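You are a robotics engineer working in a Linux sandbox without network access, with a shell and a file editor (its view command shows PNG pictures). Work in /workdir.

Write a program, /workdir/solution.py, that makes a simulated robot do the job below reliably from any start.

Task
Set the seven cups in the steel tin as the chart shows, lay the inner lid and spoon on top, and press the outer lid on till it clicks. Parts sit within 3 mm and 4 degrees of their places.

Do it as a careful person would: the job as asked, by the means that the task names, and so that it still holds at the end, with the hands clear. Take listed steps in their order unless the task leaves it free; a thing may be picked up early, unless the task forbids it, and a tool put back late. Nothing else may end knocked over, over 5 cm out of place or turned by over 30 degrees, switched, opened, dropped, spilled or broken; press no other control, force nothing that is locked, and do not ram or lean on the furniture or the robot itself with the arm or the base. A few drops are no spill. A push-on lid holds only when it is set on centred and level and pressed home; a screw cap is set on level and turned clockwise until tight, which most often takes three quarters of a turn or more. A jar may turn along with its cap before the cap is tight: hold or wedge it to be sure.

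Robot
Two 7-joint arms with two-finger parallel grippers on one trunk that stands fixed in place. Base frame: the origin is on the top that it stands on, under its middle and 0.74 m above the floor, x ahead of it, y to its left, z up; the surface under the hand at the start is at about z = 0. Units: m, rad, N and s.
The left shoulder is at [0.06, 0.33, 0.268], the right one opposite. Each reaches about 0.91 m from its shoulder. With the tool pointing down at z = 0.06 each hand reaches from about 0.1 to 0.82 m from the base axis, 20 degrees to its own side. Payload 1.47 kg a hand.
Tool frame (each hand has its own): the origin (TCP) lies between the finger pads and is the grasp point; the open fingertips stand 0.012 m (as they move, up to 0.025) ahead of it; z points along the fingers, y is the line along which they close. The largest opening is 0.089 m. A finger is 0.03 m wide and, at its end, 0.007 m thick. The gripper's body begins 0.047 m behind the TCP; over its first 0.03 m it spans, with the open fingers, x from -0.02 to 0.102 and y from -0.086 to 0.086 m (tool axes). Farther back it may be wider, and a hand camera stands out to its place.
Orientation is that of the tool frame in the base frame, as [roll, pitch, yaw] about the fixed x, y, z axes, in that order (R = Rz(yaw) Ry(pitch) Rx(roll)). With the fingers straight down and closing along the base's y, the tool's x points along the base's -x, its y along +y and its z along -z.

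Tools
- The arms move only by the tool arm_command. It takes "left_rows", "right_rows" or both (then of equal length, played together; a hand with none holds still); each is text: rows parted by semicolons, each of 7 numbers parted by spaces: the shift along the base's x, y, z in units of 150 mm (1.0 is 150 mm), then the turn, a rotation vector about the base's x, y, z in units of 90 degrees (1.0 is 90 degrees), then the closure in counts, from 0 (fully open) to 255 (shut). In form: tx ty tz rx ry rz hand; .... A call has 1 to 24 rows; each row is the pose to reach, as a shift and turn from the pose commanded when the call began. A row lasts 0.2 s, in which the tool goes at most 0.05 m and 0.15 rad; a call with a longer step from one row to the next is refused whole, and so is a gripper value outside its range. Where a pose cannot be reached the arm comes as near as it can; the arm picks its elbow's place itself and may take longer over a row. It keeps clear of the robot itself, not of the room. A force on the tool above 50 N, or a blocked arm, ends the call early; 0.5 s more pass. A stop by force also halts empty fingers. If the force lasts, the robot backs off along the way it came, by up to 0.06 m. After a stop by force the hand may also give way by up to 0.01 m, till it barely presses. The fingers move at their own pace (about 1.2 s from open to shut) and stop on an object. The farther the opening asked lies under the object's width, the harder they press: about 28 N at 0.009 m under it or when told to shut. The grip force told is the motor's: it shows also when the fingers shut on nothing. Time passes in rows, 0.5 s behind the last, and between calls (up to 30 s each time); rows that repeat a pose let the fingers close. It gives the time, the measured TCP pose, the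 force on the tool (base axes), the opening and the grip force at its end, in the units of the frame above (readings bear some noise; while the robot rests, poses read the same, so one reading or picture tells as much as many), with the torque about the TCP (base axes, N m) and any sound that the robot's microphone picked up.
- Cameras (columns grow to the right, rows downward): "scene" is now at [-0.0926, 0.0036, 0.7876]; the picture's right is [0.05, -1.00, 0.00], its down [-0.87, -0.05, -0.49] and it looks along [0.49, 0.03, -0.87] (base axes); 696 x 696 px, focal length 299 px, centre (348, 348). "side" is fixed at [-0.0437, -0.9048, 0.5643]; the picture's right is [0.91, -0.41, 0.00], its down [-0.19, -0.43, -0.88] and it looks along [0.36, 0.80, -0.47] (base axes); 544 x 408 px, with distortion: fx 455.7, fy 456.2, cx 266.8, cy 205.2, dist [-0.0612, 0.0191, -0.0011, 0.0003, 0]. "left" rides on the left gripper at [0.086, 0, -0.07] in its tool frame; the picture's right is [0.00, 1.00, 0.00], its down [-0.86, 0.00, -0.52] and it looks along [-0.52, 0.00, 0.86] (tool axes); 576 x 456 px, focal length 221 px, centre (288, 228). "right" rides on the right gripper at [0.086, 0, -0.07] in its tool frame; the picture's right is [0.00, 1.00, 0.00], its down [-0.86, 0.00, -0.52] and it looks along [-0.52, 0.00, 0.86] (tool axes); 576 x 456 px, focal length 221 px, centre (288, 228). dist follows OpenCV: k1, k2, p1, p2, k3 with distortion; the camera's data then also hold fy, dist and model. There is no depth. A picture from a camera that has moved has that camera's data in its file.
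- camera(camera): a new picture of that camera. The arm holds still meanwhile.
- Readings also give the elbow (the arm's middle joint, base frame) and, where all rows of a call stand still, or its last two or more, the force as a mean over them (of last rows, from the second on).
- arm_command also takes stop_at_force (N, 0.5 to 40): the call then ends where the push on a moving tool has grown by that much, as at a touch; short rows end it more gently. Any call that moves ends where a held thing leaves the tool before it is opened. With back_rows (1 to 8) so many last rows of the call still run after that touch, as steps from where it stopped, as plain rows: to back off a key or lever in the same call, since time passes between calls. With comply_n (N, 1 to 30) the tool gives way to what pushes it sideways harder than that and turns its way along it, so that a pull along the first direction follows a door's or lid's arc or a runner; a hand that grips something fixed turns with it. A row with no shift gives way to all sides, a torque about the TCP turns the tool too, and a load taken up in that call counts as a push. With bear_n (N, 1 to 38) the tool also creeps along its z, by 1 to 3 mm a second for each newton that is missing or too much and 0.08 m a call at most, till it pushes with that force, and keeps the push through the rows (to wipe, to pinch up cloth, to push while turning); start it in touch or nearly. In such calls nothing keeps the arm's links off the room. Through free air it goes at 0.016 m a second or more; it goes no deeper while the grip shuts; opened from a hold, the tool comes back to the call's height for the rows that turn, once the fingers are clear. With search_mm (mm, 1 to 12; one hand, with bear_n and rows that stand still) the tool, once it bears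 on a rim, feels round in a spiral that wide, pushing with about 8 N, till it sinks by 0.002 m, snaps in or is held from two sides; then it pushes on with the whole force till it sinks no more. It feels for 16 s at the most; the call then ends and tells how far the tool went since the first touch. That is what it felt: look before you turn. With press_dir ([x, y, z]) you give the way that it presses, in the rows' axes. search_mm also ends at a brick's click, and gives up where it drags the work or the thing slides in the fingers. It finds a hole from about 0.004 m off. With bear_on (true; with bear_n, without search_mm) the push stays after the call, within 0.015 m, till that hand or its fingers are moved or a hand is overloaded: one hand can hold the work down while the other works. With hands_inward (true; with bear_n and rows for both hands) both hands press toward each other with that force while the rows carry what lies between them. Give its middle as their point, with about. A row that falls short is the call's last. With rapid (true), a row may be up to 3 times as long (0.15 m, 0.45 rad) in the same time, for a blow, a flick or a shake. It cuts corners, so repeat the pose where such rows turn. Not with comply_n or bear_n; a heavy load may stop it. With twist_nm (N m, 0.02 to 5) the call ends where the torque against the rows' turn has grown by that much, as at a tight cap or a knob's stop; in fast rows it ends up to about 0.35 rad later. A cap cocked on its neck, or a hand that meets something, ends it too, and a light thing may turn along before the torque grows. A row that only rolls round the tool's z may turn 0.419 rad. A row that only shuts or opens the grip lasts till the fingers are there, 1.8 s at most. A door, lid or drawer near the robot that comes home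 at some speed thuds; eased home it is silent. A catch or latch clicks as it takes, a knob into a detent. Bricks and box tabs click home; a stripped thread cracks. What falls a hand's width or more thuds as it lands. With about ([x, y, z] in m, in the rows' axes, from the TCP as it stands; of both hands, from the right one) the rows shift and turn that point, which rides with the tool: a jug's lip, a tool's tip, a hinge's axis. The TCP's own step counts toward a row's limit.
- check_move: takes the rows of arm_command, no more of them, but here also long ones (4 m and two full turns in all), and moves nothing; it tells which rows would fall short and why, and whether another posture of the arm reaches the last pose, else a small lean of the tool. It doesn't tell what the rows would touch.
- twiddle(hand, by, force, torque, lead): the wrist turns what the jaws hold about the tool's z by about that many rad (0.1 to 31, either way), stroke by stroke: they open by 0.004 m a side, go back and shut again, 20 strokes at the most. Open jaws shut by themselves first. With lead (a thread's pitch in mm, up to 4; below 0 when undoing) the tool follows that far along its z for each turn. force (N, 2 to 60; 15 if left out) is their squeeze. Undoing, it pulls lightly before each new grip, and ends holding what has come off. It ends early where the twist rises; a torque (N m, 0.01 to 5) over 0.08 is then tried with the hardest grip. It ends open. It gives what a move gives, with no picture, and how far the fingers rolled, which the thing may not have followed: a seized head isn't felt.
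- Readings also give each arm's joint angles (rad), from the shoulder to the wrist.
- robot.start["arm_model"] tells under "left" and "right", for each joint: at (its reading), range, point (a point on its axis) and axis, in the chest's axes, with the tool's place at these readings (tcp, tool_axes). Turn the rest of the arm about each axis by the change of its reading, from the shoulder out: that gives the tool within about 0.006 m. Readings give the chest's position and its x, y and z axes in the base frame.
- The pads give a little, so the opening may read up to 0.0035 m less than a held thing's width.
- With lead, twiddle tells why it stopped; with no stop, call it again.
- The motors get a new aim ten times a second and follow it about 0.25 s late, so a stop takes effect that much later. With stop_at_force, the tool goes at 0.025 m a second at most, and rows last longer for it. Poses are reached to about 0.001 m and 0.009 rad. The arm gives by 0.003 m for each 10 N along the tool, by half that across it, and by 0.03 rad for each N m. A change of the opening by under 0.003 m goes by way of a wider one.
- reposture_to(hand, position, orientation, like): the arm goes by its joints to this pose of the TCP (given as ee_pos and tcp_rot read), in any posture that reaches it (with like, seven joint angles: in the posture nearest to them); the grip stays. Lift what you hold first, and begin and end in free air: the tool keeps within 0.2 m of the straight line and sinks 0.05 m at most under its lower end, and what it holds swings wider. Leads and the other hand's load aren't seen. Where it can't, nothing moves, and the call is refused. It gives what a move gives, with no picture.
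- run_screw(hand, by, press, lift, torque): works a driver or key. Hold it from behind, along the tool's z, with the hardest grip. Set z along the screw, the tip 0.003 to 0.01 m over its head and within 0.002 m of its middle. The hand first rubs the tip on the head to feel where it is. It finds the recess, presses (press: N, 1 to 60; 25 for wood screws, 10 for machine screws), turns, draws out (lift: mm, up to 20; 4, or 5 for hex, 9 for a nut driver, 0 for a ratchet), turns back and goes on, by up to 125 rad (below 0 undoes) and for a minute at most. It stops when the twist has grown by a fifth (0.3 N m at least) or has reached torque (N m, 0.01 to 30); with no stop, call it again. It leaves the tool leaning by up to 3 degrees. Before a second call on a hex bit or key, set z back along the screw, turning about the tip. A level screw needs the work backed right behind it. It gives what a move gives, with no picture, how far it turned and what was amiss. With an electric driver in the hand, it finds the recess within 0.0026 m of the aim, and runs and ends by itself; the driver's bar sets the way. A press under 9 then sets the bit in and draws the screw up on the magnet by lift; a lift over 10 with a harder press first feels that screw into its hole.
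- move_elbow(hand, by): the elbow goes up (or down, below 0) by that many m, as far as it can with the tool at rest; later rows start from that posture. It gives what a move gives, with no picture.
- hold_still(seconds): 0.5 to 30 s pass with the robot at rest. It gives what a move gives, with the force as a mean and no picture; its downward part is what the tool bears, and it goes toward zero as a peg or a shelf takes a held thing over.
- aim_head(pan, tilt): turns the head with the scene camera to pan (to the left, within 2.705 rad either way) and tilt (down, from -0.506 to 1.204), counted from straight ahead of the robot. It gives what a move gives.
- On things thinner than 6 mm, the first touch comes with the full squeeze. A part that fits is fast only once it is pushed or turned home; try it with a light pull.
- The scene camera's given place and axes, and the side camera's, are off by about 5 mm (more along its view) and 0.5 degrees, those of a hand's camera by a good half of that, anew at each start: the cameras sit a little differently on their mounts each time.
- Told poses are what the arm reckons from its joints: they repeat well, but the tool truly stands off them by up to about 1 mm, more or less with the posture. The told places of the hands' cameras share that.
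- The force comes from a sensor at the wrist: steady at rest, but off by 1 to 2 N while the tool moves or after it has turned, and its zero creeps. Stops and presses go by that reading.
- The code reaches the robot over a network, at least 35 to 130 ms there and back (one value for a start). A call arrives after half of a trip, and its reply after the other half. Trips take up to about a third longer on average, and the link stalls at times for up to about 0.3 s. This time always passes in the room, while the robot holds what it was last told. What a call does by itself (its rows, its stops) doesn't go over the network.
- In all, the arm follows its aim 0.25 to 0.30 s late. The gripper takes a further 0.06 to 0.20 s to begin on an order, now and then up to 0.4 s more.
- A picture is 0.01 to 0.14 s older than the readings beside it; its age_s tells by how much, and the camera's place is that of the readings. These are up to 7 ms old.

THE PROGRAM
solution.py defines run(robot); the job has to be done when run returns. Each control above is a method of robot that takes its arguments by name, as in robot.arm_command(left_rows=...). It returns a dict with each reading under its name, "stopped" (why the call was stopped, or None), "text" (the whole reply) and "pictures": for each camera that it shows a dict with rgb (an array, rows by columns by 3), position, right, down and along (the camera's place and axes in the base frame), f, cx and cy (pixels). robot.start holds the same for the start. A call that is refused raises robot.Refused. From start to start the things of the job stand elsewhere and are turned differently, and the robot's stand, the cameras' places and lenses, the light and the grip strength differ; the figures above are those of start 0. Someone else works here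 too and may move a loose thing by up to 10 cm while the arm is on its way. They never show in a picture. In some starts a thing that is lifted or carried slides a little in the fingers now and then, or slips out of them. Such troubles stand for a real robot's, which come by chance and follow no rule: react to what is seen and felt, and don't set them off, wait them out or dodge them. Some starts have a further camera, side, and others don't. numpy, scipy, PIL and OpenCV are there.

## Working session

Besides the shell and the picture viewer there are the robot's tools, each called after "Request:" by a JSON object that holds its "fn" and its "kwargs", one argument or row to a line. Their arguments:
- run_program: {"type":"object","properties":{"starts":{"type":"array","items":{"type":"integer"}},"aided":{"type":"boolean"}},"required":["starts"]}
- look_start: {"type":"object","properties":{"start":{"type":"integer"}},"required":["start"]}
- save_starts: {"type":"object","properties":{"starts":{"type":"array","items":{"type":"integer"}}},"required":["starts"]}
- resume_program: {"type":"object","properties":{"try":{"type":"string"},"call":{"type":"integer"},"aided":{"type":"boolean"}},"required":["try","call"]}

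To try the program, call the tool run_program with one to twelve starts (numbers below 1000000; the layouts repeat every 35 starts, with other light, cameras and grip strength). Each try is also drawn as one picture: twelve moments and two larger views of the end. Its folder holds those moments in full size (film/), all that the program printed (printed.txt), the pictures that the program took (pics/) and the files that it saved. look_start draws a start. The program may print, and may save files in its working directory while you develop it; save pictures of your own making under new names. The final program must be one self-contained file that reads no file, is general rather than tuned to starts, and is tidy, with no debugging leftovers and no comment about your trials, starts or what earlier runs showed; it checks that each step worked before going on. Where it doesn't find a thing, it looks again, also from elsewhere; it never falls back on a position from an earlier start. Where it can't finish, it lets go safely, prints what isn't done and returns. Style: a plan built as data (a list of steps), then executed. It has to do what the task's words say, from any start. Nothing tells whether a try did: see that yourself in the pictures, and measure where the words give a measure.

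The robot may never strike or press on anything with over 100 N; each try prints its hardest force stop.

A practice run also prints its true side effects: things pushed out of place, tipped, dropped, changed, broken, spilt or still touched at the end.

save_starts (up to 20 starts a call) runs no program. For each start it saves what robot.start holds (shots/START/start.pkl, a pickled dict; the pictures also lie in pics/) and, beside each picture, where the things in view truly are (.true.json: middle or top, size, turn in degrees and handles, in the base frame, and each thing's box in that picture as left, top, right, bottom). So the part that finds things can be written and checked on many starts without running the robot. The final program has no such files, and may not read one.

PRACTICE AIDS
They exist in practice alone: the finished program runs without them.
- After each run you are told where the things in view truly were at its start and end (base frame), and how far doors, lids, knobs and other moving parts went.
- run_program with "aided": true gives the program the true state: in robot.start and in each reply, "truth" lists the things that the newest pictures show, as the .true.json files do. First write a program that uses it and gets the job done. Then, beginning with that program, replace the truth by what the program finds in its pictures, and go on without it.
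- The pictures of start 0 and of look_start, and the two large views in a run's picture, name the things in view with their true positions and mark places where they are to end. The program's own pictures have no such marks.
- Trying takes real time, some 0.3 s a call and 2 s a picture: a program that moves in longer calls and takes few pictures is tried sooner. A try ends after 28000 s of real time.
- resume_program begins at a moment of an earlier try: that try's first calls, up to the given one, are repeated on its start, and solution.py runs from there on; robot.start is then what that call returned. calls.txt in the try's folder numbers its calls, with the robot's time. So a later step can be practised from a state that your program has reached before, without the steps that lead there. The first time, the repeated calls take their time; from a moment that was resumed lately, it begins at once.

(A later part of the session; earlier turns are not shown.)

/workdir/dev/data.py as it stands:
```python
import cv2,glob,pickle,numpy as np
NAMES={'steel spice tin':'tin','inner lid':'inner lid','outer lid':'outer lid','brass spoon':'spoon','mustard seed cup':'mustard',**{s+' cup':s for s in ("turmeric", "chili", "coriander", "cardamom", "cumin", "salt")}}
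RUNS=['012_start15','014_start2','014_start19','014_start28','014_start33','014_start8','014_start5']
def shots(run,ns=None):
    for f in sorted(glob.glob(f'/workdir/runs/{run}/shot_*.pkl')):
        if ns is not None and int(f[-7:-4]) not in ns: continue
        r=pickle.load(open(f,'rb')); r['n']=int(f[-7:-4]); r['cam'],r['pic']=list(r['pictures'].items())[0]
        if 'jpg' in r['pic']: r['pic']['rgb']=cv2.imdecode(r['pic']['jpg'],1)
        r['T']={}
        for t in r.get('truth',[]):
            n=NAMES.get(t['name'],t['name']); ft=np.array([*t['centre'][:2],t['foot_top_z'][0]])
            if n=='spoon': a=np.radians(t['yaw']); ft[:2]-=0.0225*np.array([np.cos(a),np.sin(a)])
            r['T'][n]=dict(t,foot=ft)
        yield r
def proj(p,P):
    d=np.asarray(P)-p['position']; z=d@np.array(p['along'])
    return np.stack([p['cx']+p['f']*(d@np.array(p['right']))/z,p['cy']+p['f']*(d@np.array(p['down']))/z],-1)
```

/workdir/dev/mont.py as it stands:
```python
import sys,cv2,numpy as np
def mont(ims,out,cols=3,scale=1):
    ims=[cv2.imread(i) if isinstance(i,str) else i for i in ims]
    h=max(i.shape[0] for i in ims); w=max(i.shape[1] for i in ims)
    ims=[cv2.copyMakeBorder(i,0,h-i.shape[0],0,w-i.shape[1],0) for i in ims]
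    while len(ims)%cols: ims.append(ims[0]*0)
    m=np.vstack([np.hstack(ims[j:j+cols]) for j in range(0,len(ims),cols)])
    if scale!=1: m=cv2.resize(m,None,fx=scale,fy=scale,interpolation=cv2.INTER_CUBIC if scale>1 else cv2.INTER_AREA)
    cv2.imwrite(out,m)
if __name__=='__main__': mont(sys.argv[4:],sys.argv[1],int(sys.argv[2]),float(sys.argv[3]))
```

```bash
cd /workdir/dev; cat src/5_scout.py; cat x10a.py x10.py
```

```text
# ---------------------------------------------------------------- getting about and looking

PARKING = {"left": ((0.46, 1.3, 0.24), (0.46, 1.9, 0.24), (0.3, 1.9, 0.24), (0.26, 0, 0.36), (0.26, -0.35, 0.36)),
           "right": ((0.46, -2.0, 0.24), (0.34, -2.0, 0.24), (0.3, -1.2, 0.24), (0.26, 0, 0.36), (0.26, 0.35, 0.36))}
INBOARD = {"left": (0.3, -0.9, 0.33), "right": (0.3, 0.9, 0.33)}
SWING = 0.29            # how far from its place a hand may get while the arm untwists
LOOKOUTS = [(hand, (reach, bearing * (1 if hand == "right" else -1), 0.25, roll, 0))
            for reach, roll in ((0.3, 0), (0.45, 0), (0.3, 1.6)) for hand in ("right", "left")
            for bearing in (-0.5, 0.3, 1.1, 1.8, -1.3)]


class Scout:
    """Moves the hands through free air and keeps track of what stands where."""

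    def __init__(self, robot):
        self.rig = Rig(robot)
        self.table = Table()
        self.hand = "right"     # the working hand
        self.parked = set()
        self.load = None
        self.packed = set()     # the parts that are in their places
        self.up = 0.0           # direction in the tin that is up on the chart
        self.chart = None
        self.overviews = []

    def route(self, hand, goal, then=None):
        """A clear way to the goal that the arm can follow (and on to then), or None."""
        opening = self.rig.opening[hand] or self.rig.width(hand)
        paths = self.table.clear_paths(hand, self.rig.pose(hand), goal, opening, self.load)
        return next((path for path in islice(paths, 3) if self.rig.can_follow(hand, path, then)), None)

    def travel(self, hand, goal, then=None):
        path = self.route(hand, goal, then)
        if path is None:
            raise Blocked(f"no clear way for the {hand} hand")
        self.parked.discard(hand)
        self.rig.follow(hand, path)

    def visit(self, hand, polar):
        """Go to this polar pose if there is ample room; tell whether the hand is there."""
        goal = from_polar(hand, polar)
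        try:
            if self.table.clearance(hand, goal, WIDE_OPEN) > 0.025:
                self.travel(hand, goal)
                return True
        except Blocked:
            pass
        return False

    def park(self, hand):
        """Move the hand out of the way; the arm is untwisted where its swing cannot reach the wall."""
        if hand in self.parked:
            return
        wall = self.table.stands[0]
        places = [(*place, 0, 0) for place in PARKING[hand]]
        roomy = [place for place in (*places, (*INBOARD[hand], 0, 0))
                 if (wall.foot - from_polar(hand, place)[:2]) @ unit(wall.back) > SWING]
        if any(self.visit(hand, place) for place in roomy):
            self.rig.untwist(hand, self.rig.pose(hand))
        if not any(self.visit(hand, place) for place in places):
            raise Setback(f"no room to park the {hand} hand")
        self.parked.add(hand)

    def work_with(self, hand):
        self.park(OTHER[hand])
        self.hand = hand

    def rise(self, z):
        pose = self.rig.pose(self.hand)
        if pose[2] >= z:
            return
        try:
            self.rig.move(self.hand, at_height(pose, z), 0.015)
        except Blocked:     # longer rows get past a spot at which the arm sticks
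            self.rig.move(self.hand, at_height(pose, z), 0.045)

    def note(self, view):
        """Take in where the loose parts stand in this view, and which have gone."""
        table = self.table
        loose = set(SHAPES) - self.packed - {self.load and self.load.part}
        for part in loose & set(table.feet):
            shape, foot = SHAPES[part], table.feet[part]
            if view.doubt(foot) < shape.edge and view.shows_mat_at(foot + (0, 0, shape.rim), shape.edge):
                del table.feet[part]
        for sighting in find_parts(view):
            part, foot, doubt = sighting.part, sighting.foot, view.doubt(sighting.foot)
            if part in loose and not table.taken(part, foot):
                loose.remove(part)
                if (part not in table.feet or doubt < table.doubts[part]
                        or np.linalg.norm(foot - table.feet[part]) > 2 * doubt):
                    table.put(part, foot, doubt, sighting.yaw)

    def measure(self, view, part):
        """Make the part's place exact from a near view. It is forgotten if it does not show there."""
        foot, yaw, shows = self.table.feet.pop(part, None), None, False
        if foot is not None and part == "spoon":
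            foot, yaw, share = fit_spoon(view, foot, self.table.spoon_yaw, height_known=True)
            shows = share > 0.6
        elif foot is not None and part == "inner lid" and foot[2] > 0:
            foot, share = find_knob(view, foot)
            shows = share > 0.88
        elif foot is not None:
            shape = SHAPES[part]
            rim = find_rim(view, part, foot + (0, 0, shape.rim), shape.edge, 0.009, 0.001)
            foot = rim.middle - (0, 0, shape.rim)
            shows = rim.share > 0.4 and (part not in SPICES or cup_spice(view, rim.middle, part) == part)
        if not shows:
            raise Setback(f"the {part} does not show where it should")
        self.table.put(part, foot, 0.001, yaw)

    def look_about(self):
        for camera in (self.hand, "scene"):
            self.note(self.rig.look(camera))

    def look_down_on(self, foot):
        """A view with the camera straight above this place, or None."""
        for hand, roll in product((self.hand, OTHER[self.hand]), (0, 1.3, -1.3, 2.4)):
            self.work_with(hand)
            self.rig.opening[hand] = WIDE_OPEN
            yaw = to_polar(hand, np.r_[foot, 0, 0])[1] + roll
            if self.visit(hand, to_polar(hand, np.r_[foot[:2] - CAMERA_OUT * unit(yaw), HOVER_Z, yaw, 0])):
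                return self.rig.look(hand)

    def find_toppled(self, part, views):
        """(foot, direction of the axis) of a missing cup if it lies on its side in these views, or None."""
        places = [place for view in views for place in find_strays(view, self.table.feet)]
        while places and part not in self.table.feet:
            place = min(places, key=views[0].pixel_size)
            places = [other for other in places if np.linalg.norm(other - place) > 0.04]
            if view := self.look_down_on(place):
                self.note(view)
                foot, axis, share = fit_toppled(view, place)
                if share > 0.85:
                    return foot, axis

    def overview(self, view):
        """Take in a wide view: the parts, what stands at the back, and the chart."""
        self.note(view)
        if self.chart is None or len(self.overviews) < 8:
            self.overviews.append(view)
            self.up, self.table.stands = find_stands(self.overviews)
            self.chart = read_chart(self.overviews, self.table.stands)

    def search(self, found):
        """Look from ever other places till found() holds; tell whether it does."""
        for hand, polar in LOOKOUTS:
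            if found():
                return True
            self.work_with(hand)
            if self.visit(hand, polar):
                self.overview(self.rig.look(hand))
                self.overview(self.rig.look("scene"))
        return found()

    def draw_in(self):
        """Bring both hands up and back, and the arms into their easy postures."""
        for hand in BASES:
            polar = to_polar(hand, self.rig.pose(hand))
            polar[[0, 2]] = min(polar[0], 0.32), 0.3
            self.rig.move(hand, from_polar(hand, polar))
        for hand in BASES:
            bearing = to_polar(hand, self.rig.pose(hand))[1]
            self.rig.untwist(hand, from_polar(hand, [0.3, bearing, 0.3, 0, 0]))

    def calibrate(self, hand):
        """Find how the hand's camera sits, by turning the hand above the tin; tell whether that worked."""
        tin = SHAPES["tin"]
        self.work_with(hand)
        reach, bearing, *_ = to_polar(hand, np.r_[self.table.feet["tin"], 0, 0])
        views = [self.rig.look(hand) for roll in (-2.1, -0.7, 0.7, 2.1)
                 if self.visit(hand, (np.clip(reach, 0.235, 0.68), bearing, HOVER_Z + 0.01, roll, 0))]
        for view in views:
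            self.note(view)
        if len(views) < 2 or "tin" not in self.table.feet:
            return False
        middle = self.table.feet["tin"][:2]
        for reach, stretch in ((0.016, 0.005), (0.004, 0.002)):
            rims = [find_rim(view, "tin", lifted(middle, tin.rim), tin.edge, reach, stretch) for view in views]
            mount, middle, misfit = fit_mount(views, rims)
        if min(rim.share for rim in rims) < 0.5 or misfit > 0.8:
            return False
        self.rig.mounts[hand] = mount
        self.table.put("tin", lifted(middle, 0), 0.001)
        return True

    def survey(self):
        """Find all the parts, read the chart and calibrate the hands' cameras."""
        self.overviews = [self.rig.view(self.rig.robot.start, camera) for camera in BASES]
        self.overview(self.rig.view(self.rig.robot.start, "scene"))
        self.draw_in()
        self.overview(self.rig.look("scene"))
        for hand in BASES:
            self.park(hand)
            self.overview(self.rig.look(hand))
        self.overview(self.rig.look("scene"))
        for hand in BASES:
            if not any(self.search(lambda: "tin" in self.table.feet) and self.calibrate(hand) for _ in range(3)):
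                raise Setback(f"the {hand} camera could not be checked against the tin")
        self.overview(self.rig.look("scene"))
        if not self.search(lambda: self.chart and len(self.table.feet) == len(SHAPES)):
            missing = set(SHAPES) - set(self.table.feet) or ["chart"]
            raise Setback("not found: " + ", ".join(missing))
DROP={'inner lid':(4,.04,.3),'outer lid':(4,0,.19)}; SKIP=True

# ---- harness: let parts go on their way to the tin
_truth={}
_v2=Rig.view
def _v3(self,reply,camera):
    v=_v2(self,reply,camera); _truth.update(v.T)
    for p in DROP: _last.pop(p,None)
    return v
Rig.view=_v3
ROUNDS=40; _drops=Counter(); _lower=Job.lower; _rng=[None]
def _state(p):
    t=_truth[p]; c=np.array(t['centre']); d=c-_truth['tin']['centre']
    o=f"at {c*1000} tilt {t['tilt']} r {np.linalg.norm(d[:2])*1000:.0f} dir {np.degrees(np.arctan2(d[1],d[0])):.0f} z {t['foot_top_z'][0]*1000:.0f}"
    if p=='inner lid': o+=f" from outer {np.linalg.norm((c-_truth['outer lid']['centre'])[:2])*1000:.0f}"
    return o
def _lo(self,step,pose):
    p=step.part
    if p not in DROP: return _lower(self,step,pose)
    if _drops[p]>=DROP[p][0]:
        if p=='inner lid' and SKIP: self.set_aside(pose[4]); self.packed.add(p); raise Setback('skipped')
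        return _lower(self,step,pose)
    _drops[p]+=1; rig,hand=self.rig,self.hand
    _rng[0]=_rng[0] or np.random.default_rng(int(abs(self.table.feet['tin'][0])*1e6))
    path=self.route(hand,at_height(pose,CARRY_Z+step.hold)); r=np.linalg.norm(path[:,:2]-self.table.feet['tin'][:2],axis=1)
    want=_rng[0].uniform(*DROP[p][1:]); k=int(np.argmax(r<want)) if (r<want).any() else len(path)-1
    goal=path[k].copy()
    if k and r[k]<want: goal+=np.r_[(path[k-1]-path[k])[:3]*(want-r[k])/(r[k-1]-r[k]),0,0]
    rig.command(hand,np.vstack([path[:k],goal]))
    rig.set_opening(hand,SHAPES[p].width+.02); self.rise(.16); rig.set_opening(hand,0); rig.look(hand); rig.look('scene')
    print('DROP',p,_drops[p],'%.0f'%(want*1000),_state(p)); raise Setback('dropped')
Job.lower=_lo
_fp=fit_propped
def fit_propped(views,part,prop,base):
    f=_fp(views,part,prop,base); print('  PROP',prop,f[0]*1000,np.degrees(f[1:3]),'%.2f'%f[3]); return f
_fl=fit_lying
def fit_lying(views,tin,cups):
    f=_fl(views,tin,cups); print('  LYING',f[0]*1000,np.degrees(f[1:3]),'%.2f'%f[3]); return f
_tu=Job.take_up
def _t(self,part,*a):
    _tu(self,part,*a); print('  TAKEN',self.hand,self.rig.width(self.hand))
Job.take_up=_t
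_mp=make_plan
def make_plan(chart): return [s for s in _mp(chart) if not SKIP or 'lid' in s.part]
```

```bash
cd /workdir/dev; for s in 266 268 269 270 271; do echo == $s; grep -h "DROP\|PROP\|TAKEN\|lay \|close \|Not done\|Trace\|STOP" ../runs/054_start$s/log.txt | cut -c1-130 | head -24; done
```

```text
== 266
165 #21 DROP inner lid 1 165 at [341.  46.  41.] tilt 23 r 169 dir 41 z -6 from outer 173
165 #21 lay inner lid: dropped
175 #23   PROP tin [338.   43.1  33.6] [43.5 20.8] 0.79
189 #23   TAKEN left 0.0213
244 #32 DROP inner lid 2 96 at [329.  38.  44.] tilt 25 r 155 dir 42 z -11 from outer 171
244 #32 lay inner lid: dropped
253 #34   PROP tin [326.9  35.3  33.5] [39.6 22.3] 0.81
267 #34   TAKEN left 0.0216
321 #43 DROP inner lid 3 236 at [349. 127.  18.] tilt 6 r 236 dir 55 z -4 from outer 135
321 #43 lay inner lid: dropped
332 #45   PROP tin [217.5 -68.3  64.8] [-45.   4.] 0.65
343 #47   PROP outer lid [347.8 127.7   9.4] [-19.6   2.9] 0.91
357 #47   TAKEN left 0.0213
412 #56 DROP inner lid 4 230 at [347. 121.  18.] tilt 6 r 229 dir 55 z -4 from outer 135
412 #56 lay inner lid: dropped
422 #58   PROP tin [219.2 -68.4  66.3] [-43.9   3.3] 0.66
433 #60   PROP outer lid [346.5 121.5  10.3] [-21.5   2.9] 0.92
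447 #60   TAKEN left 0.0213
505 #68 lay inner lid: skipped
549 #74 DROP outer lid 1 61 at [226.  -2.  75.] tilt 9 r 65 dir 79 z 40
549 #74 close outer lid: dropped
558 #76   PROP tin [226.7  -4.6  54.8] [77.6  7.4] 0.98
572 #76   TAKEN right 0.0296
643 #85 DROP outer lid 2 3 at [213. -66.  72.] tilt 0 r 1 dir 180 z 55
== 268
170 #21 DROP inner lid 1 135 at [382. 181.  43.] tilt 24 r 158 dir 55 z -14 from outer 176
170 #21 lay inner lid: dropped
179 #23   PROP tin [380.6 177.3  33.5] [50.4 22.7] 0.82
195 #23   TAKEN left 0.0213
251 #32 DROP inner lid 2 131 at [369. 177.  46.] tilt 26 r 148 dir 59 z -15 from outer 168
251 #32 lay inner lid: dropped
261 #34   PROP tin [367.9 172.2  38.5] [55.9 24.8] 0.81
274 #34   TAKEN left 0.0213
330 #43 DROP inner lid 3 187 at [370. 221.  18.] tilt 6 r 187 dir 65 z -3 from outer 144
330 #43 lay inner lid: dropped
340 #45   PROP tin [296.   49.7  66.8] [51.1  0.9] 0.65
350 #47   PROP outer lid [369.3 220.5   9.4] [-21.9   4. ] 0.93
365 #47   TAKEN left 0.0213
422 #56 DROP inner lid 4 84 at [338. 122.  73.] tilt 0 r 85 dir 57 z 63 from outer 191
422 #56 lay inner lid: dropped
431 #58   PROP tin [339.4 121.2  62.5] [59.   0.2] 0.87
448 #58   TAKEN left 0.0217
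510 #66 lay inner lid: skipped
570 #75 DROP outer lid 1 163 at [317. 208.  51.] tilt 21 r 159 dir 81 z -5
570 #75 close outer lid: dropped
580 #77   PROP tin [317.4 202.5  30.5] [77.1 18.2] 0.79
597 #77   TAKEN left 0.0297
647 #86 DROP outer lid 2 169 at [332. 210.  50.] tilt 21 r 165 dir 76 z -3
647 #86 close outer lid: dropped
== 269
169 #21 DROP inner lid 1 66 at [291. -31.  73.] tilt 0 r 68 dir 38 z 63 from outer 225
169 #21 lay inner lid: dropped
178 #23   PROP tin [293.1 -31.6  63.7] [32.7  1. ] 0.86
191 #23   TAKEN left 0.0211
247 #32 DROP inner lid 2 297 at [379. 196.  29.] tilt 13 r 304 dir 62 z -9 from outer 93
247 #32 lay inner lid: dropped
258 #34   PROP tin [240.  -75.4  66. ] [-45.    2.2] 0.65
269 #36   PROP outer lid [377.3 195.   16.7] [ 9.8 10.3] 0.88
283 #36   TAKEN left 0.0211
338 #45 DROP inner lid 3 182 at [354.  65.  18.] tilt 6 r 181 dir 50 z -1 from outer 146
338 #45 lay inner lid: dropped
348 #47   PROP tin [240.1 -75.3  65.8] [-51.1   2.4] 0.65
359 #49   PROP outer lid [354.5  65.    6.7] [-62.7   2.6] 0.89
374 #49   TAKEN left 0.0211
432 #58 DROP inner lid 4 152 at [355.  44.  42.] tilt 23 r 166 dir 45 z -4 from outer 165
432 #58 lay inner lid: dropped
442 #60   PROP tin [352.2  41.4  31. ] [42.5 21. ] 0.81
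456 #60   TAKEN left 0.0211
516 #68 lay inner lid: skipped
548 #74 DROP outer lid 1 113 at [291.  43.  55.] tilt 24 r 128 dir 65 z -4
548 #74 close outer lid: dropped
558 #76   PROP tin [287.   37.3  36.1] [62.3 21.7] 0.80
574 #76   TAKEN left 0.0295
642 #85 DROP outer lid 2 16 at [242. -56.  78.] tilt 6 r 18 dir 74 z 48
== 270
171 #21 DROP inner lid 1 263 at [334. 404.  10.] tilt 0 r 489 dir 92 z 0 from outer 232
171 #21 lay inner lid: dropped
184 #23   PROP tin [355.4 -85.3  67. ] [-40.3   1.2] 0.63
194 #25   PROP outer lid [274.5 180.   24.1] [-51.1   2.9] 0.68
234 #31 lay inner lid: the inner lid does not show where it should
246 #33   PROP tin [354.8 -82.7  66.1] [48.2  0.2] 0.69
257 #35   PROP outer lid [268.8 185.5  23.9] [116.    2.6] 0.74
322 #43 DROP inner lid 2 249 at [421. 149.  22.] tilt 9 r 244 dir 74 z -2 from outer 154
322 #43 lay inner lid: dropped
332 #45   PROP tin [357.8 -86.3  66. ] [-44.6   3.3] 0.62
344 #47   PROP outer lid [421.  149.    7.1] [-22.4   5. ] 0.81
355 #47 lay inner lid: the fingers met something beside the inner lid
366 #49   PROP tin [356.5 -84.8  65. ] [-11.3   4. ] 0.64
377 #51   PROP outer lid [420.8 148.5   7.3] [-23.9   6. ] 0.80
388 #51 lay inner lid: the fingers met something beside the inner lid
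400 #53   PROP tin [356.5 -85.8  66.3] [-15.6   3.6] 0.64
410 #55   PROP outer lid [421.5 148.5   8.3] [-22.8   5.5] 0.81
425 #55   TAKEN left 0.0212
483 #64 DROP inner lid 3 149 at [420.  64.  43.] tilt 23 r 163 dir 66 z -15 from outer 190
483 #64 lay inner lid: dropped
493 #66   PROP tin [418.   62.   29.6] [60.9 22.2] 0.78
510 #66   TAKEN left 0.0212
570 #75 DROP inner lid 4 201 at [427. 102.  18.] tilt 6 r 201 dir 68 z -1 from outer 176
570 #75 lay inner lid: dropped
== 271
175 #21 DROP inner lid 1 59 at [277.  19.  73.] tilt 0 r 59 dir 34 z 63 from outer 219
175 #21 lay inner lid: dropped
185 #23   PROP tin [276.4  17.   61.1] [38.1 -3.4] 0.86
201 #23   TAKEN left 0.0215
257 #32 DROP inner lid 2 49 at [347. 427.  10.] tilt 0 r 457 dir 75 z 0 from outer 209
257 #32 lay inner lid: dropped
270 #34   PROP tin [234.5 -14.4  63.5] [16.6  8.8] 0.66
280 #36   PROP outer lid [266.8 235.2  23.9] [-18.8   3.4] 0.68
323 #42 lay inner lid: the inner lid does not show where it should
334 #44   PROP tin [227.8 -14.7  66.8] [45.4  0.2] 0.69
359 #46   PROP outer lid [267.3 237.5  23.9] [18.1  4.3] 0.72
403 #52 lay inner lid: the inner lid needs another grip where it stands
452 #60 lay inner lid: the fingers did not close on the inner lid
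496 #66 lay inner lid: the inner lid does not show where it should
506 #68   PROP tin [228.8 -12.2  65.8] [77.3  3.6] 0.69
530 #70   PROP outer lid [266.  233.   29.6] [-14.5  -1. ] 0.66
555 #76 lay inner lid: the inner lid does not show where it should
567 #78   PROP tin [230.9 -13.7  66.3] [68.7  3.1] 0.68
578 #80   PROP outer lid [265.3 236.2  23.9] [-8.8  1.2] 0.70
620 #86 lay inner lid: the inner lid does not show where it should
630 #88   PROP tin [228.6 -12.2  67.8] [44.3  1.4] 0.69
656 #90   PROP outer lid [266.3 235.7  23.3] [-19.5   2.2] 0.68
678 #96 lay inner lid: the inner lid needs another grip where it stands
716 #104 DROP inner lid 3 83 at [291.  38.  73.] tilt 0 r 82 dir 40 z 63 from outer 201
```

```bash
cd /workdir/dev; for s in 266 268 269 270 271; do echo == $s; grep -h "DROP\|PROP\|TAKEN\|lay \|close \|Not done\|Trace\|STOP" ../runs/054_start$s/log.txt | cut -c1-130 | tail -n +24 | head -30; done
```

```text
== 266
643 #85 DROP outer lid 2 3 at [213. -66.  72.] tilt 0 r 1 dir 180 z 55
643 #85 close outer lid: dropped
652 #87   PROP tin [214.  -66.6  51.1] [-40.7   2.4] 0.98
666 #87   TAKEN left 0.0299
715 #96 DROP outer lid 3 17 at [221. -48.  78.] tilt 6 r 19 dir 65 z 47
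715 #96 close outer lid: dropped
725 #98   PROP tin [219.9 -48.7  57.1] [54.1  6.4] 0.97
740 #98   TAKEN left 0.0296
806 #107 DROP outer lid 4 1 at [213. -65.  72.] tilt 0 r 0 dir 0 z 55
806 #107 close outer lid: dropped
816 #109   PROP tin [214.6 -64.6  51.2] [-134.6   -0.7] 0.98
827 #109 close outer lid: the fingers met something beside the outer lid
837 #111   PROP tin [214.3 -65.1  51.1] [46.4  1. ] 0.98
848 #111 close outer lid: the fingers met something beside the outer lid
858 #113   PROP tin [214.3 -64.6  51.4] [-126.8   -0.9] 0.97
869 #113 close outer lid: the fingers met something beside the outer lid
879 #115   PROP tin [214.1 -65.4  51.1] [46.1  1.5] 0.98
890 #115 close outer lid: the fingers met something beside the outer lid
900 #117   PROP tin [214.6 -65.1  51.2] [41.8  1.4] 0.98
916 #117   TAKEN right 0.0299
923 #117 close outer lid: something is in the way under the outer lid
933 #119 close outer lid: something is in the way under the outer lid
941 #121 close outer lid: something is in the way under the outer lid
950 #123 close outer lid: something is in the way under the outer lid
958 #125 close outer lid: something is in the way under the outer lid
966 #127 close outer lid: something is in the way under the outer lid
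975 #129 close outer lid: something is in the way under the outer lid
984 #131 close outer lid: something is in the way under the outer lid
992 #133 close outer lid: something is in the way under the outer lid
1000 #135 close outer lid: something is in the way under the outer lid
== 268
647 #86 close outer lid: dropped
657 #88   PROP tin [331.5 204.7  29.8] [72.2 17.5] 0.80
670 #88 close outer lid: the fingers met something beside the outer lid
682 #90   PROP tin [332.3 204.7  29.5] [72.6 17.4] 0.80
695 #90 close outer lid: the fingers met something beside the outer lid
707 #92   PROP tin [331.5 204.7  29.8] [71.8 17.5] 0.80
720 #92 close outer lid: the fingers met something beside the outer lid
732 #94   PROP tin [332.3 205.   29.5] [72.6 17.5] 0.77
745 #94 close outer lid: the fingers met something beside the outer lid
756 #96   PROP tin [332.  204.5  30.2] [72.9 17.5] 0.79
769 #96 close outer lid: the fingers met something beside the outer lid
780 #98   PROP tin [332.3 205.   29.5] [71.5 17.5] 0.77
793 #98 close outer lid: the fingers met something beside the outer lid
805 #100   PROP tin [332.3 205.   29.2] [71.8 17.5] 0.79
818 #100 close outer lid: the fingers met something beside the outer lid
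829 #102   PROP tin [332.3 205.   29.5] [72.2 17.5] 0.80
843 #102 close outer lid: the fingers met something beside the outer lid
854 #104   PROP tin [332.3 205.   29.5] [71.1 17.7] 0.78
867 #104 close outer lid: the fingers met something beside the outer lid
879 #106   PROP tin [332.3 205.7  28.8] [72.2 17. ] 0.79
892 #106 close outer lid: the fingers met something beside the outer lid
904 #108   PROP tin [332.  204.5  29.6] [72.2 17.5] 0.79
917 #108 close outer lid: the fingers met something beside the outer lid
928 #110   PROP tin [332.3 205.7  28.8] [72.6 17. ] 0.79
941 #110 close outer lid: the fingers met something beside the outer lid
952 #112   PROP tin [332.  204.   31.1] [71.5 17.9] 0.78
970 #112   TAKEN left 0.0301
1039 #121 DROP outer lid 3 56 at [308. 108.  75.] tilt 8 r 60 dir 75 z 42
1039 #121 close outer lid: dropped
1048 #123   PROP tin [307.2 106.3  55.7] [78.7  7.6] 0.98
== 269
642 #85 DROP outer lid 2 16 at [242. -56.  78.] tilt 6 r 18 dir 74 z 48
642 #85 close outer lid: dropped
651 #87   PROP tin [243.7 -59.   56.6] [74.8  5.5] 0.99
662 #87 close outer lid: the fingers met something beside the outer lid
671 #89   PROP tin [243.7 -58.7  56.7] [68.6  5.3] 0.99
682 #89 close outer lid: the fingers met something beside the outer lid
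692 #91   PROP tin [243.2 -58.7  57.3] [69.1  6. ] 0.99
705 #91   TAKEN right 0.0295
754 #100 DROP outer lid 3 16 at [241. -55.  78.] tilt 6 r 18 dir 77 z 47
754 #100 close outer lid: dropped
763 #102   PROP tin [242.7 -57.9  57.7] [78.3  5.3] 0.99
776 #102   TAKEN right 0.0301
845 #111 DROP outer lid 4 89 at [264.  38.  60.] tilt 27 r 114 dir 76 z -9
845 #111 close outer lid: dropped
854 #113   PROP tin [263.2  29.7  41.5] [75.1 23.5] 0.76
866 #113 close outer lid: the fingers met something beside the outer lid
877 #115   PROP tin [262.4  30.9  40.2] [75.5 23.4] 0.75
892 #115   TAKEN left 0.0295
== 270
570 #75 lay inner lid: dropped
581 #77   PROP tin [358.6 -86.3  66.3] [-14.5   4.8] 0.64
591 #79   PROP outer lid [425.5 103.2   6.3] [-28.4   5.5] 0.85
607 #79   TAKEN left 0.0216
668 #87 lay inner lid: skipped
701 #93 DROP outer lid 1 20 at [353. -65.  78.] tilt 6 r 20 dir 90 z 49
701 #93 close outer lid: dropped
712 #95   PROP tin [351.4 -66.   57.2] [75.1  5.3] 0.96
727 #95   TAKEN left 0.03
793 #104 DROP outer lid 2 149 at [329.  60.  52.] tilt 22 r 147 dir 99 z -14
793 #104 close outer lid: dropped
804 #106   PROP tin [328.4  55.9  32.4] [99.8 20.3] 0.89
817 #106   TAKEN right 0.0296
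869 #115 DROP outer lid 3 20 at [354. -62.  78.] tilt 6 r 23 dir 88 z 48
869 #115 close outer lid: dropped
879 #117   PROP tin [354.3 -63.4  56.5] [90.2  6.2] 0.99
889 #117 close outer lid: the fingers met something beside the outer lid
900 #119   PROP tin [354.3 -63.9  57. ] [88.   6.4] 0.99
913 #119   TAKEN right 0.03
984 #128 DROP outer lid 4 127 at [331.  47.  54.] tilt 23 r 134 dir 99 z -12
984 #128 close outer lid: dropped
994 #130   PROP tin [331.   39.4  35.5] [100.6  19.6] 0.76
1009 #130   TAKEN left 0.0296
== 271
716 #104 DROP inner lid 3 83 at [291.  38.  73.] tilt 0 r 82 dir 40 z 63 from outer 201
716 #104 lay inner lid: dropped
726 #106   PROP tin [291.3  36.   61.8] [44.3 -1.2] 0.89
742 #106   TAKEN left 0.0215
801 #115 DROP inner lid 4 143 at [346.  92.  43.] tilt 24 r 159 dir 42 z -15 from outer 169
801 #115 lay inner lid: dropped
811 #117   PROP tin [343.1  87.3  33.9] [44.  22.3] 0.84
824 #117   TAKEN left 0.0215
884 #125 lay inner lid: skipped
929 #131 DROP outer lid 1 24 at [235.  11.  78.] tilt 6 r 27 dir 75 z 46
929 #131 close outer lid: dropped
938 #133   PROP tin [234.1   8.1  56.7] [67.6  4.8] 0.99
952 #133   TAKEN right 0.03
1025 #142 DROP outer lid 2 118 at [277. 105.  55.] tilt 24 r 130 dir 68 z -6
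1025 #142 close outer lid: dropped
1035 #144   PROP tin [275.7  97.5  35.8] [72.  21.7] 0.80
1048 #144 close outer lid: the fingers met something beside the outer lid
1059 #146   PROP tin [275.2  97.   34.8] [70.6 20.6] 0.83
1071 #146 close outer lid: the fingers met something beside the outer lid
1082 #148   PROP tin [275.   97.5  34.2] [71.7 20.5] 0.80
1095 #148 close outer lid: the fingers met something beside the outer lid
1106 #150   PROP tin [276.   97.5  34.1] [70.6 20.6] 0.81
1119 #150 close outer lid: the fingers met something beside the outer lid
1130 #152   PROP tin [275.7  96.7  35.8] [70.3 20.6] 0.79
1142 #152 close outer lid: the fingers met something beside the outer lid
1154 #154   PROP tin [276.   97.5  34.1] [70.6 20.6] 0.80
1166 #154 close outer lid: the fingers met something beside the outer lid
1177 #156   PROP tin [275.5  96.5  35.8] [69.9 21. ] 0.79
1190 #156 close outer lid: the fingers met something beside the outer lid
1200 #158   PROP tin [275.   99.2  34.1] [72.7 22.2] 0.79
```

```bash
cd /workdir/dev; cat src/4_rig.py; sed -n 1,60p debug.py; awk '$1>=806 && $1<=925' ../runs/054_start266/log.txt | cut -c1-220 | head -50
```

```text
# ---------------------------------------------------------------- the robot

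class Rig:
    """The arms and cameras, commanded in poses."""

    def __init__(self, robot):
        self.robot = robot
        self.state = robot.start
        self.opening = dict.fromkeys(BASES, WIDE_OPEN)
        self.mounts = dict.fromkeys(("scene", *BASES), np.zeros(6))

    def call(self, control, **arguments):
        try:
            self.state = control(**arguments)
        except self.robot.Refused as refusal:
            raise Blocked(str(refusal)) from None

    def frame(self, hand):
        axes = Rotation.from_euler("xyz", self.state[f"{hand}_tcp_rot"]).as_matrix()
        return np.array(self.state[f"{hand}_ee_pos"]), axes

    def pose(self, hand):
        position, axes = self.frame(hand)
        return np.r_[position, np.arctan2(axes[0, 1], -axes[1, 1]), np.arcsin(-axes[2, 0])]

    def width(self, hand):
        return self.state[f"{hand}_gripper_width"]

    def rows(self, hand, path):
        position, axes = self.frame(hand)
        turns = Rotation.from_matrix(tool_axes(path) @ axes.T).as_rotvec()
        for k in range(1, len(turns)):
            if np.linalg.norm(turns[k] - turns[k - 1]) > np.pi:
                turns[k] *= 1 - 2 * np.pi / np.linalg.norm(turns[k])
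        closure = round(255 * (1 - self.opening[hand] / WIDE_OPEN))
        rows = np.c_[(path[:, :3] - position) / 0.15, turns / (np.pi / 2)]
        text = "; ".join(" ".join(f"{v:.5f}" for v in row) + f" {closure}" for row in rows)
        return {f"{hand}_rows": text}

    def can_follow(self, hand, path, then=None):
        rows = path[np.unique(np.linspace(0, len(path) - 1, 22).round().astype(int))]
        if then is not None:
            rows = np.vstack([rows, then, path[-1]])
        try:
            return "fall short" not in self.robot.check_move(**self.rows(hand, rows))["text"]
        except self.robot.Refused:
            return False

    def command(self, hand, path, **options):
        """Play the path; give the reason if it was stopped."""
        for first in range(0, len(path), 24):
            self.call(self.robot.arm_command, **self.rows(hand, path[first:first + 24]), **options)
            if self.state["stopped"] or self.miss(hand, path[:first + 24][-1]) > 0.02:
                break
        return self.state["stopped"]

    def miss(self, hand, pose):
        return np.linalg.norm(self.pose(hand)[:3] - pose[:3])

    def follow(self, hand, path):
        stopped = self.command(hand, path)
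        if not stopped and 0.005 < self.miss(hand, path[-1]) < 0.02:
            stopped = self.command(hand, line(self.pose(hand), path[-1], 0.01))
        if stopped:
            raise Setback(stopped)
        if self.miss(hand, path[-1]) > 0.005:
            raise Blocked(f"the {hand} hand fell short")

    def move(self, hand, goal, pace=0.025):
        self.follow(hand, line(self.pose(hand), goal, pace))

    def feel(self, hand, goal):
        """Go slowly towards the goal; tell whether a touch ended the move."""
        touched = bool(self.command(hand, line(self.pose(hand), goal, 0.003), stop_at_force=3))
        if not touched and self.miss(hand, goal) > 0.005:
            raise Blocked(f"the {hand} hand fell short")
        return touched

    def stay(self, hand, rows=1, **options):
        still = f"0 0 0 0 0 0 {round(255 * (1 - self.opening[hand] / WIDE_OPEN))}"
        self.call(self.robot.arm_command, **{f"{hand}_rows": "; ".join([still] * rows)}, **options)

    def set_opening(self, hand, opening):
        self.opening[hand] = opening
        self.stay(hand)

    def untwist(self, hand, pose):
        """Go to a nearby pose by the joints, into the easy posture. An arm that is stopped goes back."""
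        start = self.pose(hand), self.state[f"{hand}_joint angles"]
        for goal, joints in ((pose, easy_posture(hand, pose)), start):
            orientation = Rotation.from_matrix(tool_axes(goal)).as_euler("xyz")
            self.call(self.robot.reposture_to, hand=hand, position=goal[:3].tolist(),
                      orientation=orientation.tolist(), like=[float(angle) for angle in joints])
            if not self.state["stopped"]:
                return
        raise Setback(self.state["stopped"])

    def balls(self):
        """Middles and radii of balls that cover the robot, to tell what it hides from a camera."""
        links = [((0, 0, 0.03), (0, 0, 0.1), 0.05), ((0.035, 0, 0.12), (-0.09, 0, 0.3), 0.035)]
        hands = []
        for hand, base in BASES.items():
            position, axes = self.frame(hand)
            joints = [lifted(base, SHOULDER_Z), self.state[f"{hand}_elbow"], position - HAND * axes[:, 2]]
            plugs = lifted(base - (0.085, 0), 0.03)
            links += [(lifted(base, 0.03), plugs, 0.03), (lifted(base, 0.04), joints[0], 0.055),
                      (*joints[:2], 0.07), (*joints[1:], 0.07)]
            hands.append(hand_at(self.pose(hand), self.width(hand)))
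        arms = [(np.linspace(a, b, 12), np.full(12, radius)) for a, b, radius in links]
        return [np.concatenate(parts) for parts in zip(*arms, *hands)]

    def view(self, reply, camera):
        return View(reply["pictures"][camera], self.mounts[camera], self.balls())

    def look(self, camera):
        self.call(self.robot.hold_still, seconds=0.5)
        return self.view(self.robot.camera(camera=camera), camera)


# ======== development only ========
import pickle, time, inspect, builtins, traceback
np.set_printoptions(precision=1, suppress=True, linewidth=170)
NAMES={'steel spice tin':'tin','inner lid':'inner lid','outer lid':'outer lid','brass spoon':'spoon','mustard seed cup':'mustard',**{s+' cup':s for s in SPICES}}
_n=[0]; _J=[None]; _last={}
def print(*a):
    with open('log.txt','a') as f: builtins.print(f"{_J[0].rig.state['time_s']:.0f} #{_n[0]-1}",*a,file=f)
def _foot(t):
    f=np.array([*t['centre'][:2],t['foot_top_z'][0]])
    if t['name']=='brass spoon': f[:2]-=0.0225*unit(np.radians(t['yaw']))
    return f
_init=Job.__init__
def _i(self,robot): _init(self,robot); _J[0]=self
Job.__init__=_i
_view=Rig.view
def _v(self,reply,camera):
    v=_view(self,reply,camera); J=_J[0]
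    r=dict(pictures={camera:dict(reply['pictures'][camera])},truth=reply.get('truth',[]),state={k:x for k,x in self.state.items() if k not in('pictures','text','truth')},
           load=J.load and (J.load.part,J.load.hold),where=inspect.stack()[2].function,packed=list(J.packed),up=J.up,mount=self.mounts[camera],feet=dict(J.table.feet))
    r['pictures'][camera]['jpg']=cv2.imencode('.jpg',r['pictures'][camera].pop('rgb'),[1,97,cv2.IMWRITE_JPEG_SAMPLING_FACTOR,cv2.IMWRITE_JPEG_SAMPLING_FACTOR_444])[1]
    pickle.dump(r,open(f"shot_{_n[0]:03d}.pkl",'wb')); _n[0]+=1
    v.T={NAMES[t['name']]:t for t in r['truth'] if t['name'] in NAMES}
    for p,t in v.T.items():
        f=_foot(t)
        if not(J.load and J.load.part==p) and p in _last and (np.linalg.norm(f-_last[p])>.004 or t['tilt']>2): print('MOVED',p,_last[p]*1000,f*1000,t['tilt'])
        _last[p]=f
    if J.load: _last.pop(J.load.part,None)
    return v
Rig.view=_v
_fr=find_rim; _rim=[None]
def find_rim(*a): _rim[0]=_fr(*a); return _rim[0]
_fs=fit_spoon
def fit_spoon(*a,**k): r=_fs(*a,**k); _rim[0]=Rim(None,0,r[2],None); return r
_fk=find_knob
def find_knob(*a): r=_fk(*a); _rim[0]=Rim(None,0,r[1],None); return r
_fm=fit_mount
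def fit_mount(views,rims): r=_fm(views,rims); print('mount',r[0]*1000,round(r[2],2),[round(float(x.share),2) for x in rims]); return r
_measure=Scout.measure
def _m(self,view,part):
    try: _measure(self,view,part)
    finally: print('  measure',part,'share',_rim[0] and round(float(_rim[0].share),2),'err',(self.table.feet[part]-_foot(view.T[part]))*1000 if part in view.T and part in self.table.feet else None)
Scout.measure=_m
_held=Job.held
def _h(self,view,height=None):
    g=self.load.grasp.copy(); r=None; p=self.load.part
    try: r=_held(self,view,height); return r
    finally:
        d=(self.load.grasp-g)*1000
        print('  held',p,'share',round(float(_rim[0].share),2),'change',d,'SLID' if height is None and np.linalg.norm(d)>2 else '','err',((r[0]-_foot(view.T[p]))*1000,view.T[p]['tilt']) if p in view.T and r else None)
Job.held=_h
_choose=Job.choose
def _c(self,step):
    m=_choose(self,step); print('move',step.part,m.hand,'cost',round(m.cost,1),'lean',m.picks[0][1][4],'RELAY' if m.then else ''); return m
Job.choose=_c
_feel=Rig.feel
def _f(self,hand,goal):
    t=_feel(self,hand,goal)
    if t: print('  touch at',round((self.pose(hand)[2]-goal[2])*1000-8,1),str(self.state['stopped'])[:50])
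806 #107 DROP outer lid 4 1 at [213. -65.  72.] tilt 0 r 0 dir 0 z 55
806 #107 close outer lid: dropped
816 #109   PROP tin [214.6 -64.6  51.2] [-134.6   -0.7] 0.98
827 #109   touch at -7.3 stopped in row 21 (right hand): the force on the t
827 #109 close outer lid: the fingers met something beside the outer lid
837 #111   PROP tin [214.3 -65.1  51.1] [46.4  1. ] 0.98
848 #111   touch at -7.4 stopped in row 20 (right hand): the force on the t
848 #111 close outer lid: the fingers met something beside the outer lid
858 #113   PROP tin [214.3 -64.6  51.4] [-126.8   -0.9] 0.97
869 #113   touch at -7.6 stopped in row 21 (right hand): the force on the t
869 #113 close outer lid: the fingers met something beside the outer lid
879 #115   PROP tin [214.1 -65.4  51.1] [46.1  1.5] 0.98
890 #115   touch at -7.2 stopped in row 20 (right hand): the force on the t
890 #115 close outer lid: the fingers met something beside the outer lid
900 #117   PROP tin [214.6 -65.1  51.2] [41.8  1.4] 0.98
916 #117   TAKEN right 0.0299
923 #117   touch at 60.8 stopped in row 11 (right hand): the force on the t
923 #117 close outer lid: something is in the way under the outer lid
925 #118 MOVED tin [213. -65.   0.] [224. 148.  25.] 0
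```

```bash
cd /workdir/dev; sed -n 60,100p debug.py; ls ../runs/054_start266 | grep -v shot_ | head; grep -i -n "heard\|click\|snap\|thud" ../runs/054_start266/log.txt | head; head -3 ../runs/054_start266/calls.txt; grep -i -c "heard\|click\|snap" ../runs/054_start266/calls.txt
```

```text
    if t: print('  touch at',round((self.pose(hand)[2]-goal[2])*1000-8,1),str(self.state['stopped'])[:50])
    return t
Rig.feel=_f
_ip=Job.misfit
def _p(self,step):
    m=_ip(self,step); f=self.table.feet[step.part]
    if f[2]>0: print('result' if step.part not in self.packed else 'check',step.part,'OK' if m<.74 else 'OFF',(f-self.place_of(step))[:2]*1000,'true',((_last[step.part]-_last['tin']-self.place_of(step)+self.table.feet['tin'])[:2]*1000) if step.part in _last and 'tin' in _last else None,round(m,2))
    return m
Job.misfit=_p
_cf=Rig.can_follow
def _can(self,hand,path,then=None):
    ok=_cf(self,hand,path,then)
    if not ok: print('      no',hand,to_polar(hand,path[-1])*100)
    return ok
Rig.can_follow=_can
_sv=Scout.survey
def _s(self):
    try: _sv(self)
    finally: print('survey',self.chart,round(np.degrees(self.up),1),{p:round(float(np.linalg.norm(f-_last[p]))*1000) for p,f in self.table.feet.items() if p in _last},set(SHAPES)-set(self.table.feet))
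Scout.survey=_s
_run=run
def run(robot):
    t=time.time()
    try: _run(robot)
    except Exception: print(traceback.format_exc()[-1500:]); builtins.print('EXC')
    print('real',round(time.time()-t))
_call=Rig.call
def _cl(self,control,**a):
    _call(self,control,**a); s=self.state
    if 'bear_n' in a: print('press',a['bear_n'],'search' if 'search_mm' in a else '',s.get('heard'),max(abs(s[h+'_wrist_force'][2]) for h in BASES),str(s['stopped'])[:60])
    elif s['stopped'] and 'stop_at_force' not in a and 'held thing' not in s['stopped']: print('STOP',s['stopped'][:100])
Rig.call=_cl
calls.txt
film
film.png
log.txt
pics
printed.txt
solution.py
1 2.8 s arm_command
2 3.6 s arm_command
3 7.1 s reposture_to
0
```

```bash
cd /workdir/dev; cat show2.py lib.py; ./py show2.py 054_start267:21 054_start267:24 054_start267:25 054_start267:31
```

```text
from lib import *
import sys
ims=[]
for a in sys.argv[1:]:
    run,n=a.split(':'); r=load(run,int(n)); v=view_of(run,r)
    im=r['pic']['rgb'][...,::-1].copy(); m=v.mat>.5
    pass
    im=cv2.resize(im,(576,456)); cv2.putText(im,f"{a} {r['cam']} {r['where']}",(5,18),0,.6,(0,255,255),2); ims.append(im)
mont(ims,'../view/a.png',min(len(ims),3 if len(ims)>4 else 2))
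import glob
exec(''.join(open(f).read() for f in sorted(glob.glob('/workdir/dev/src/*.py'))))
from data import *
from mont import mont
np.set_printoptions(precision=2, suppress=True, linewidth=190)
def load(run,n):
    return next(shots(run,[n]))
MM=pickle.load(open('/workdir/dev/mounts.pkl','rb'))
def view_of(run,r): return View(r['pic'],r['mount'] if 'mount' in r else MM.get((run,r['cam']),np.zeros(6)),balls(r['state']))
def crop(v,px,c,half,scale,label=''):
    x,y=np.clip(np.round(c).astype(int),half,np.array(v.rgb.shape[1::-1])-half)-half
    im=cv2.resize(v.picture['rgb'][y:y+2*half,x:x+2*half,::-1],None,fx=scale,fy=scale,interpolation=cv2.INTER_CUBIC)
    for p in px: cv2.circle(im,tuple(np.round((p-[x,y]+.5)*scale-.5).astype(int).tolist()),1,(255,0,255),-1)
    cv2.putText(im,label,(5,16),0,.55,(0,255,255),2); return im

def balls(state):
    g=Rig.__new__(Rig); g.state=state; return g.balls()
def overlay(v):
    im=v.picture['rgb'][...,::-1].astype('f4'); im[v.open<.5]=im[v.open<.5]*.6+(0,0,90); im[v.mat>.5]=im[v.mat>.5]*.7+(0,70,0); return im.clip(0,255).astype('u1')
```

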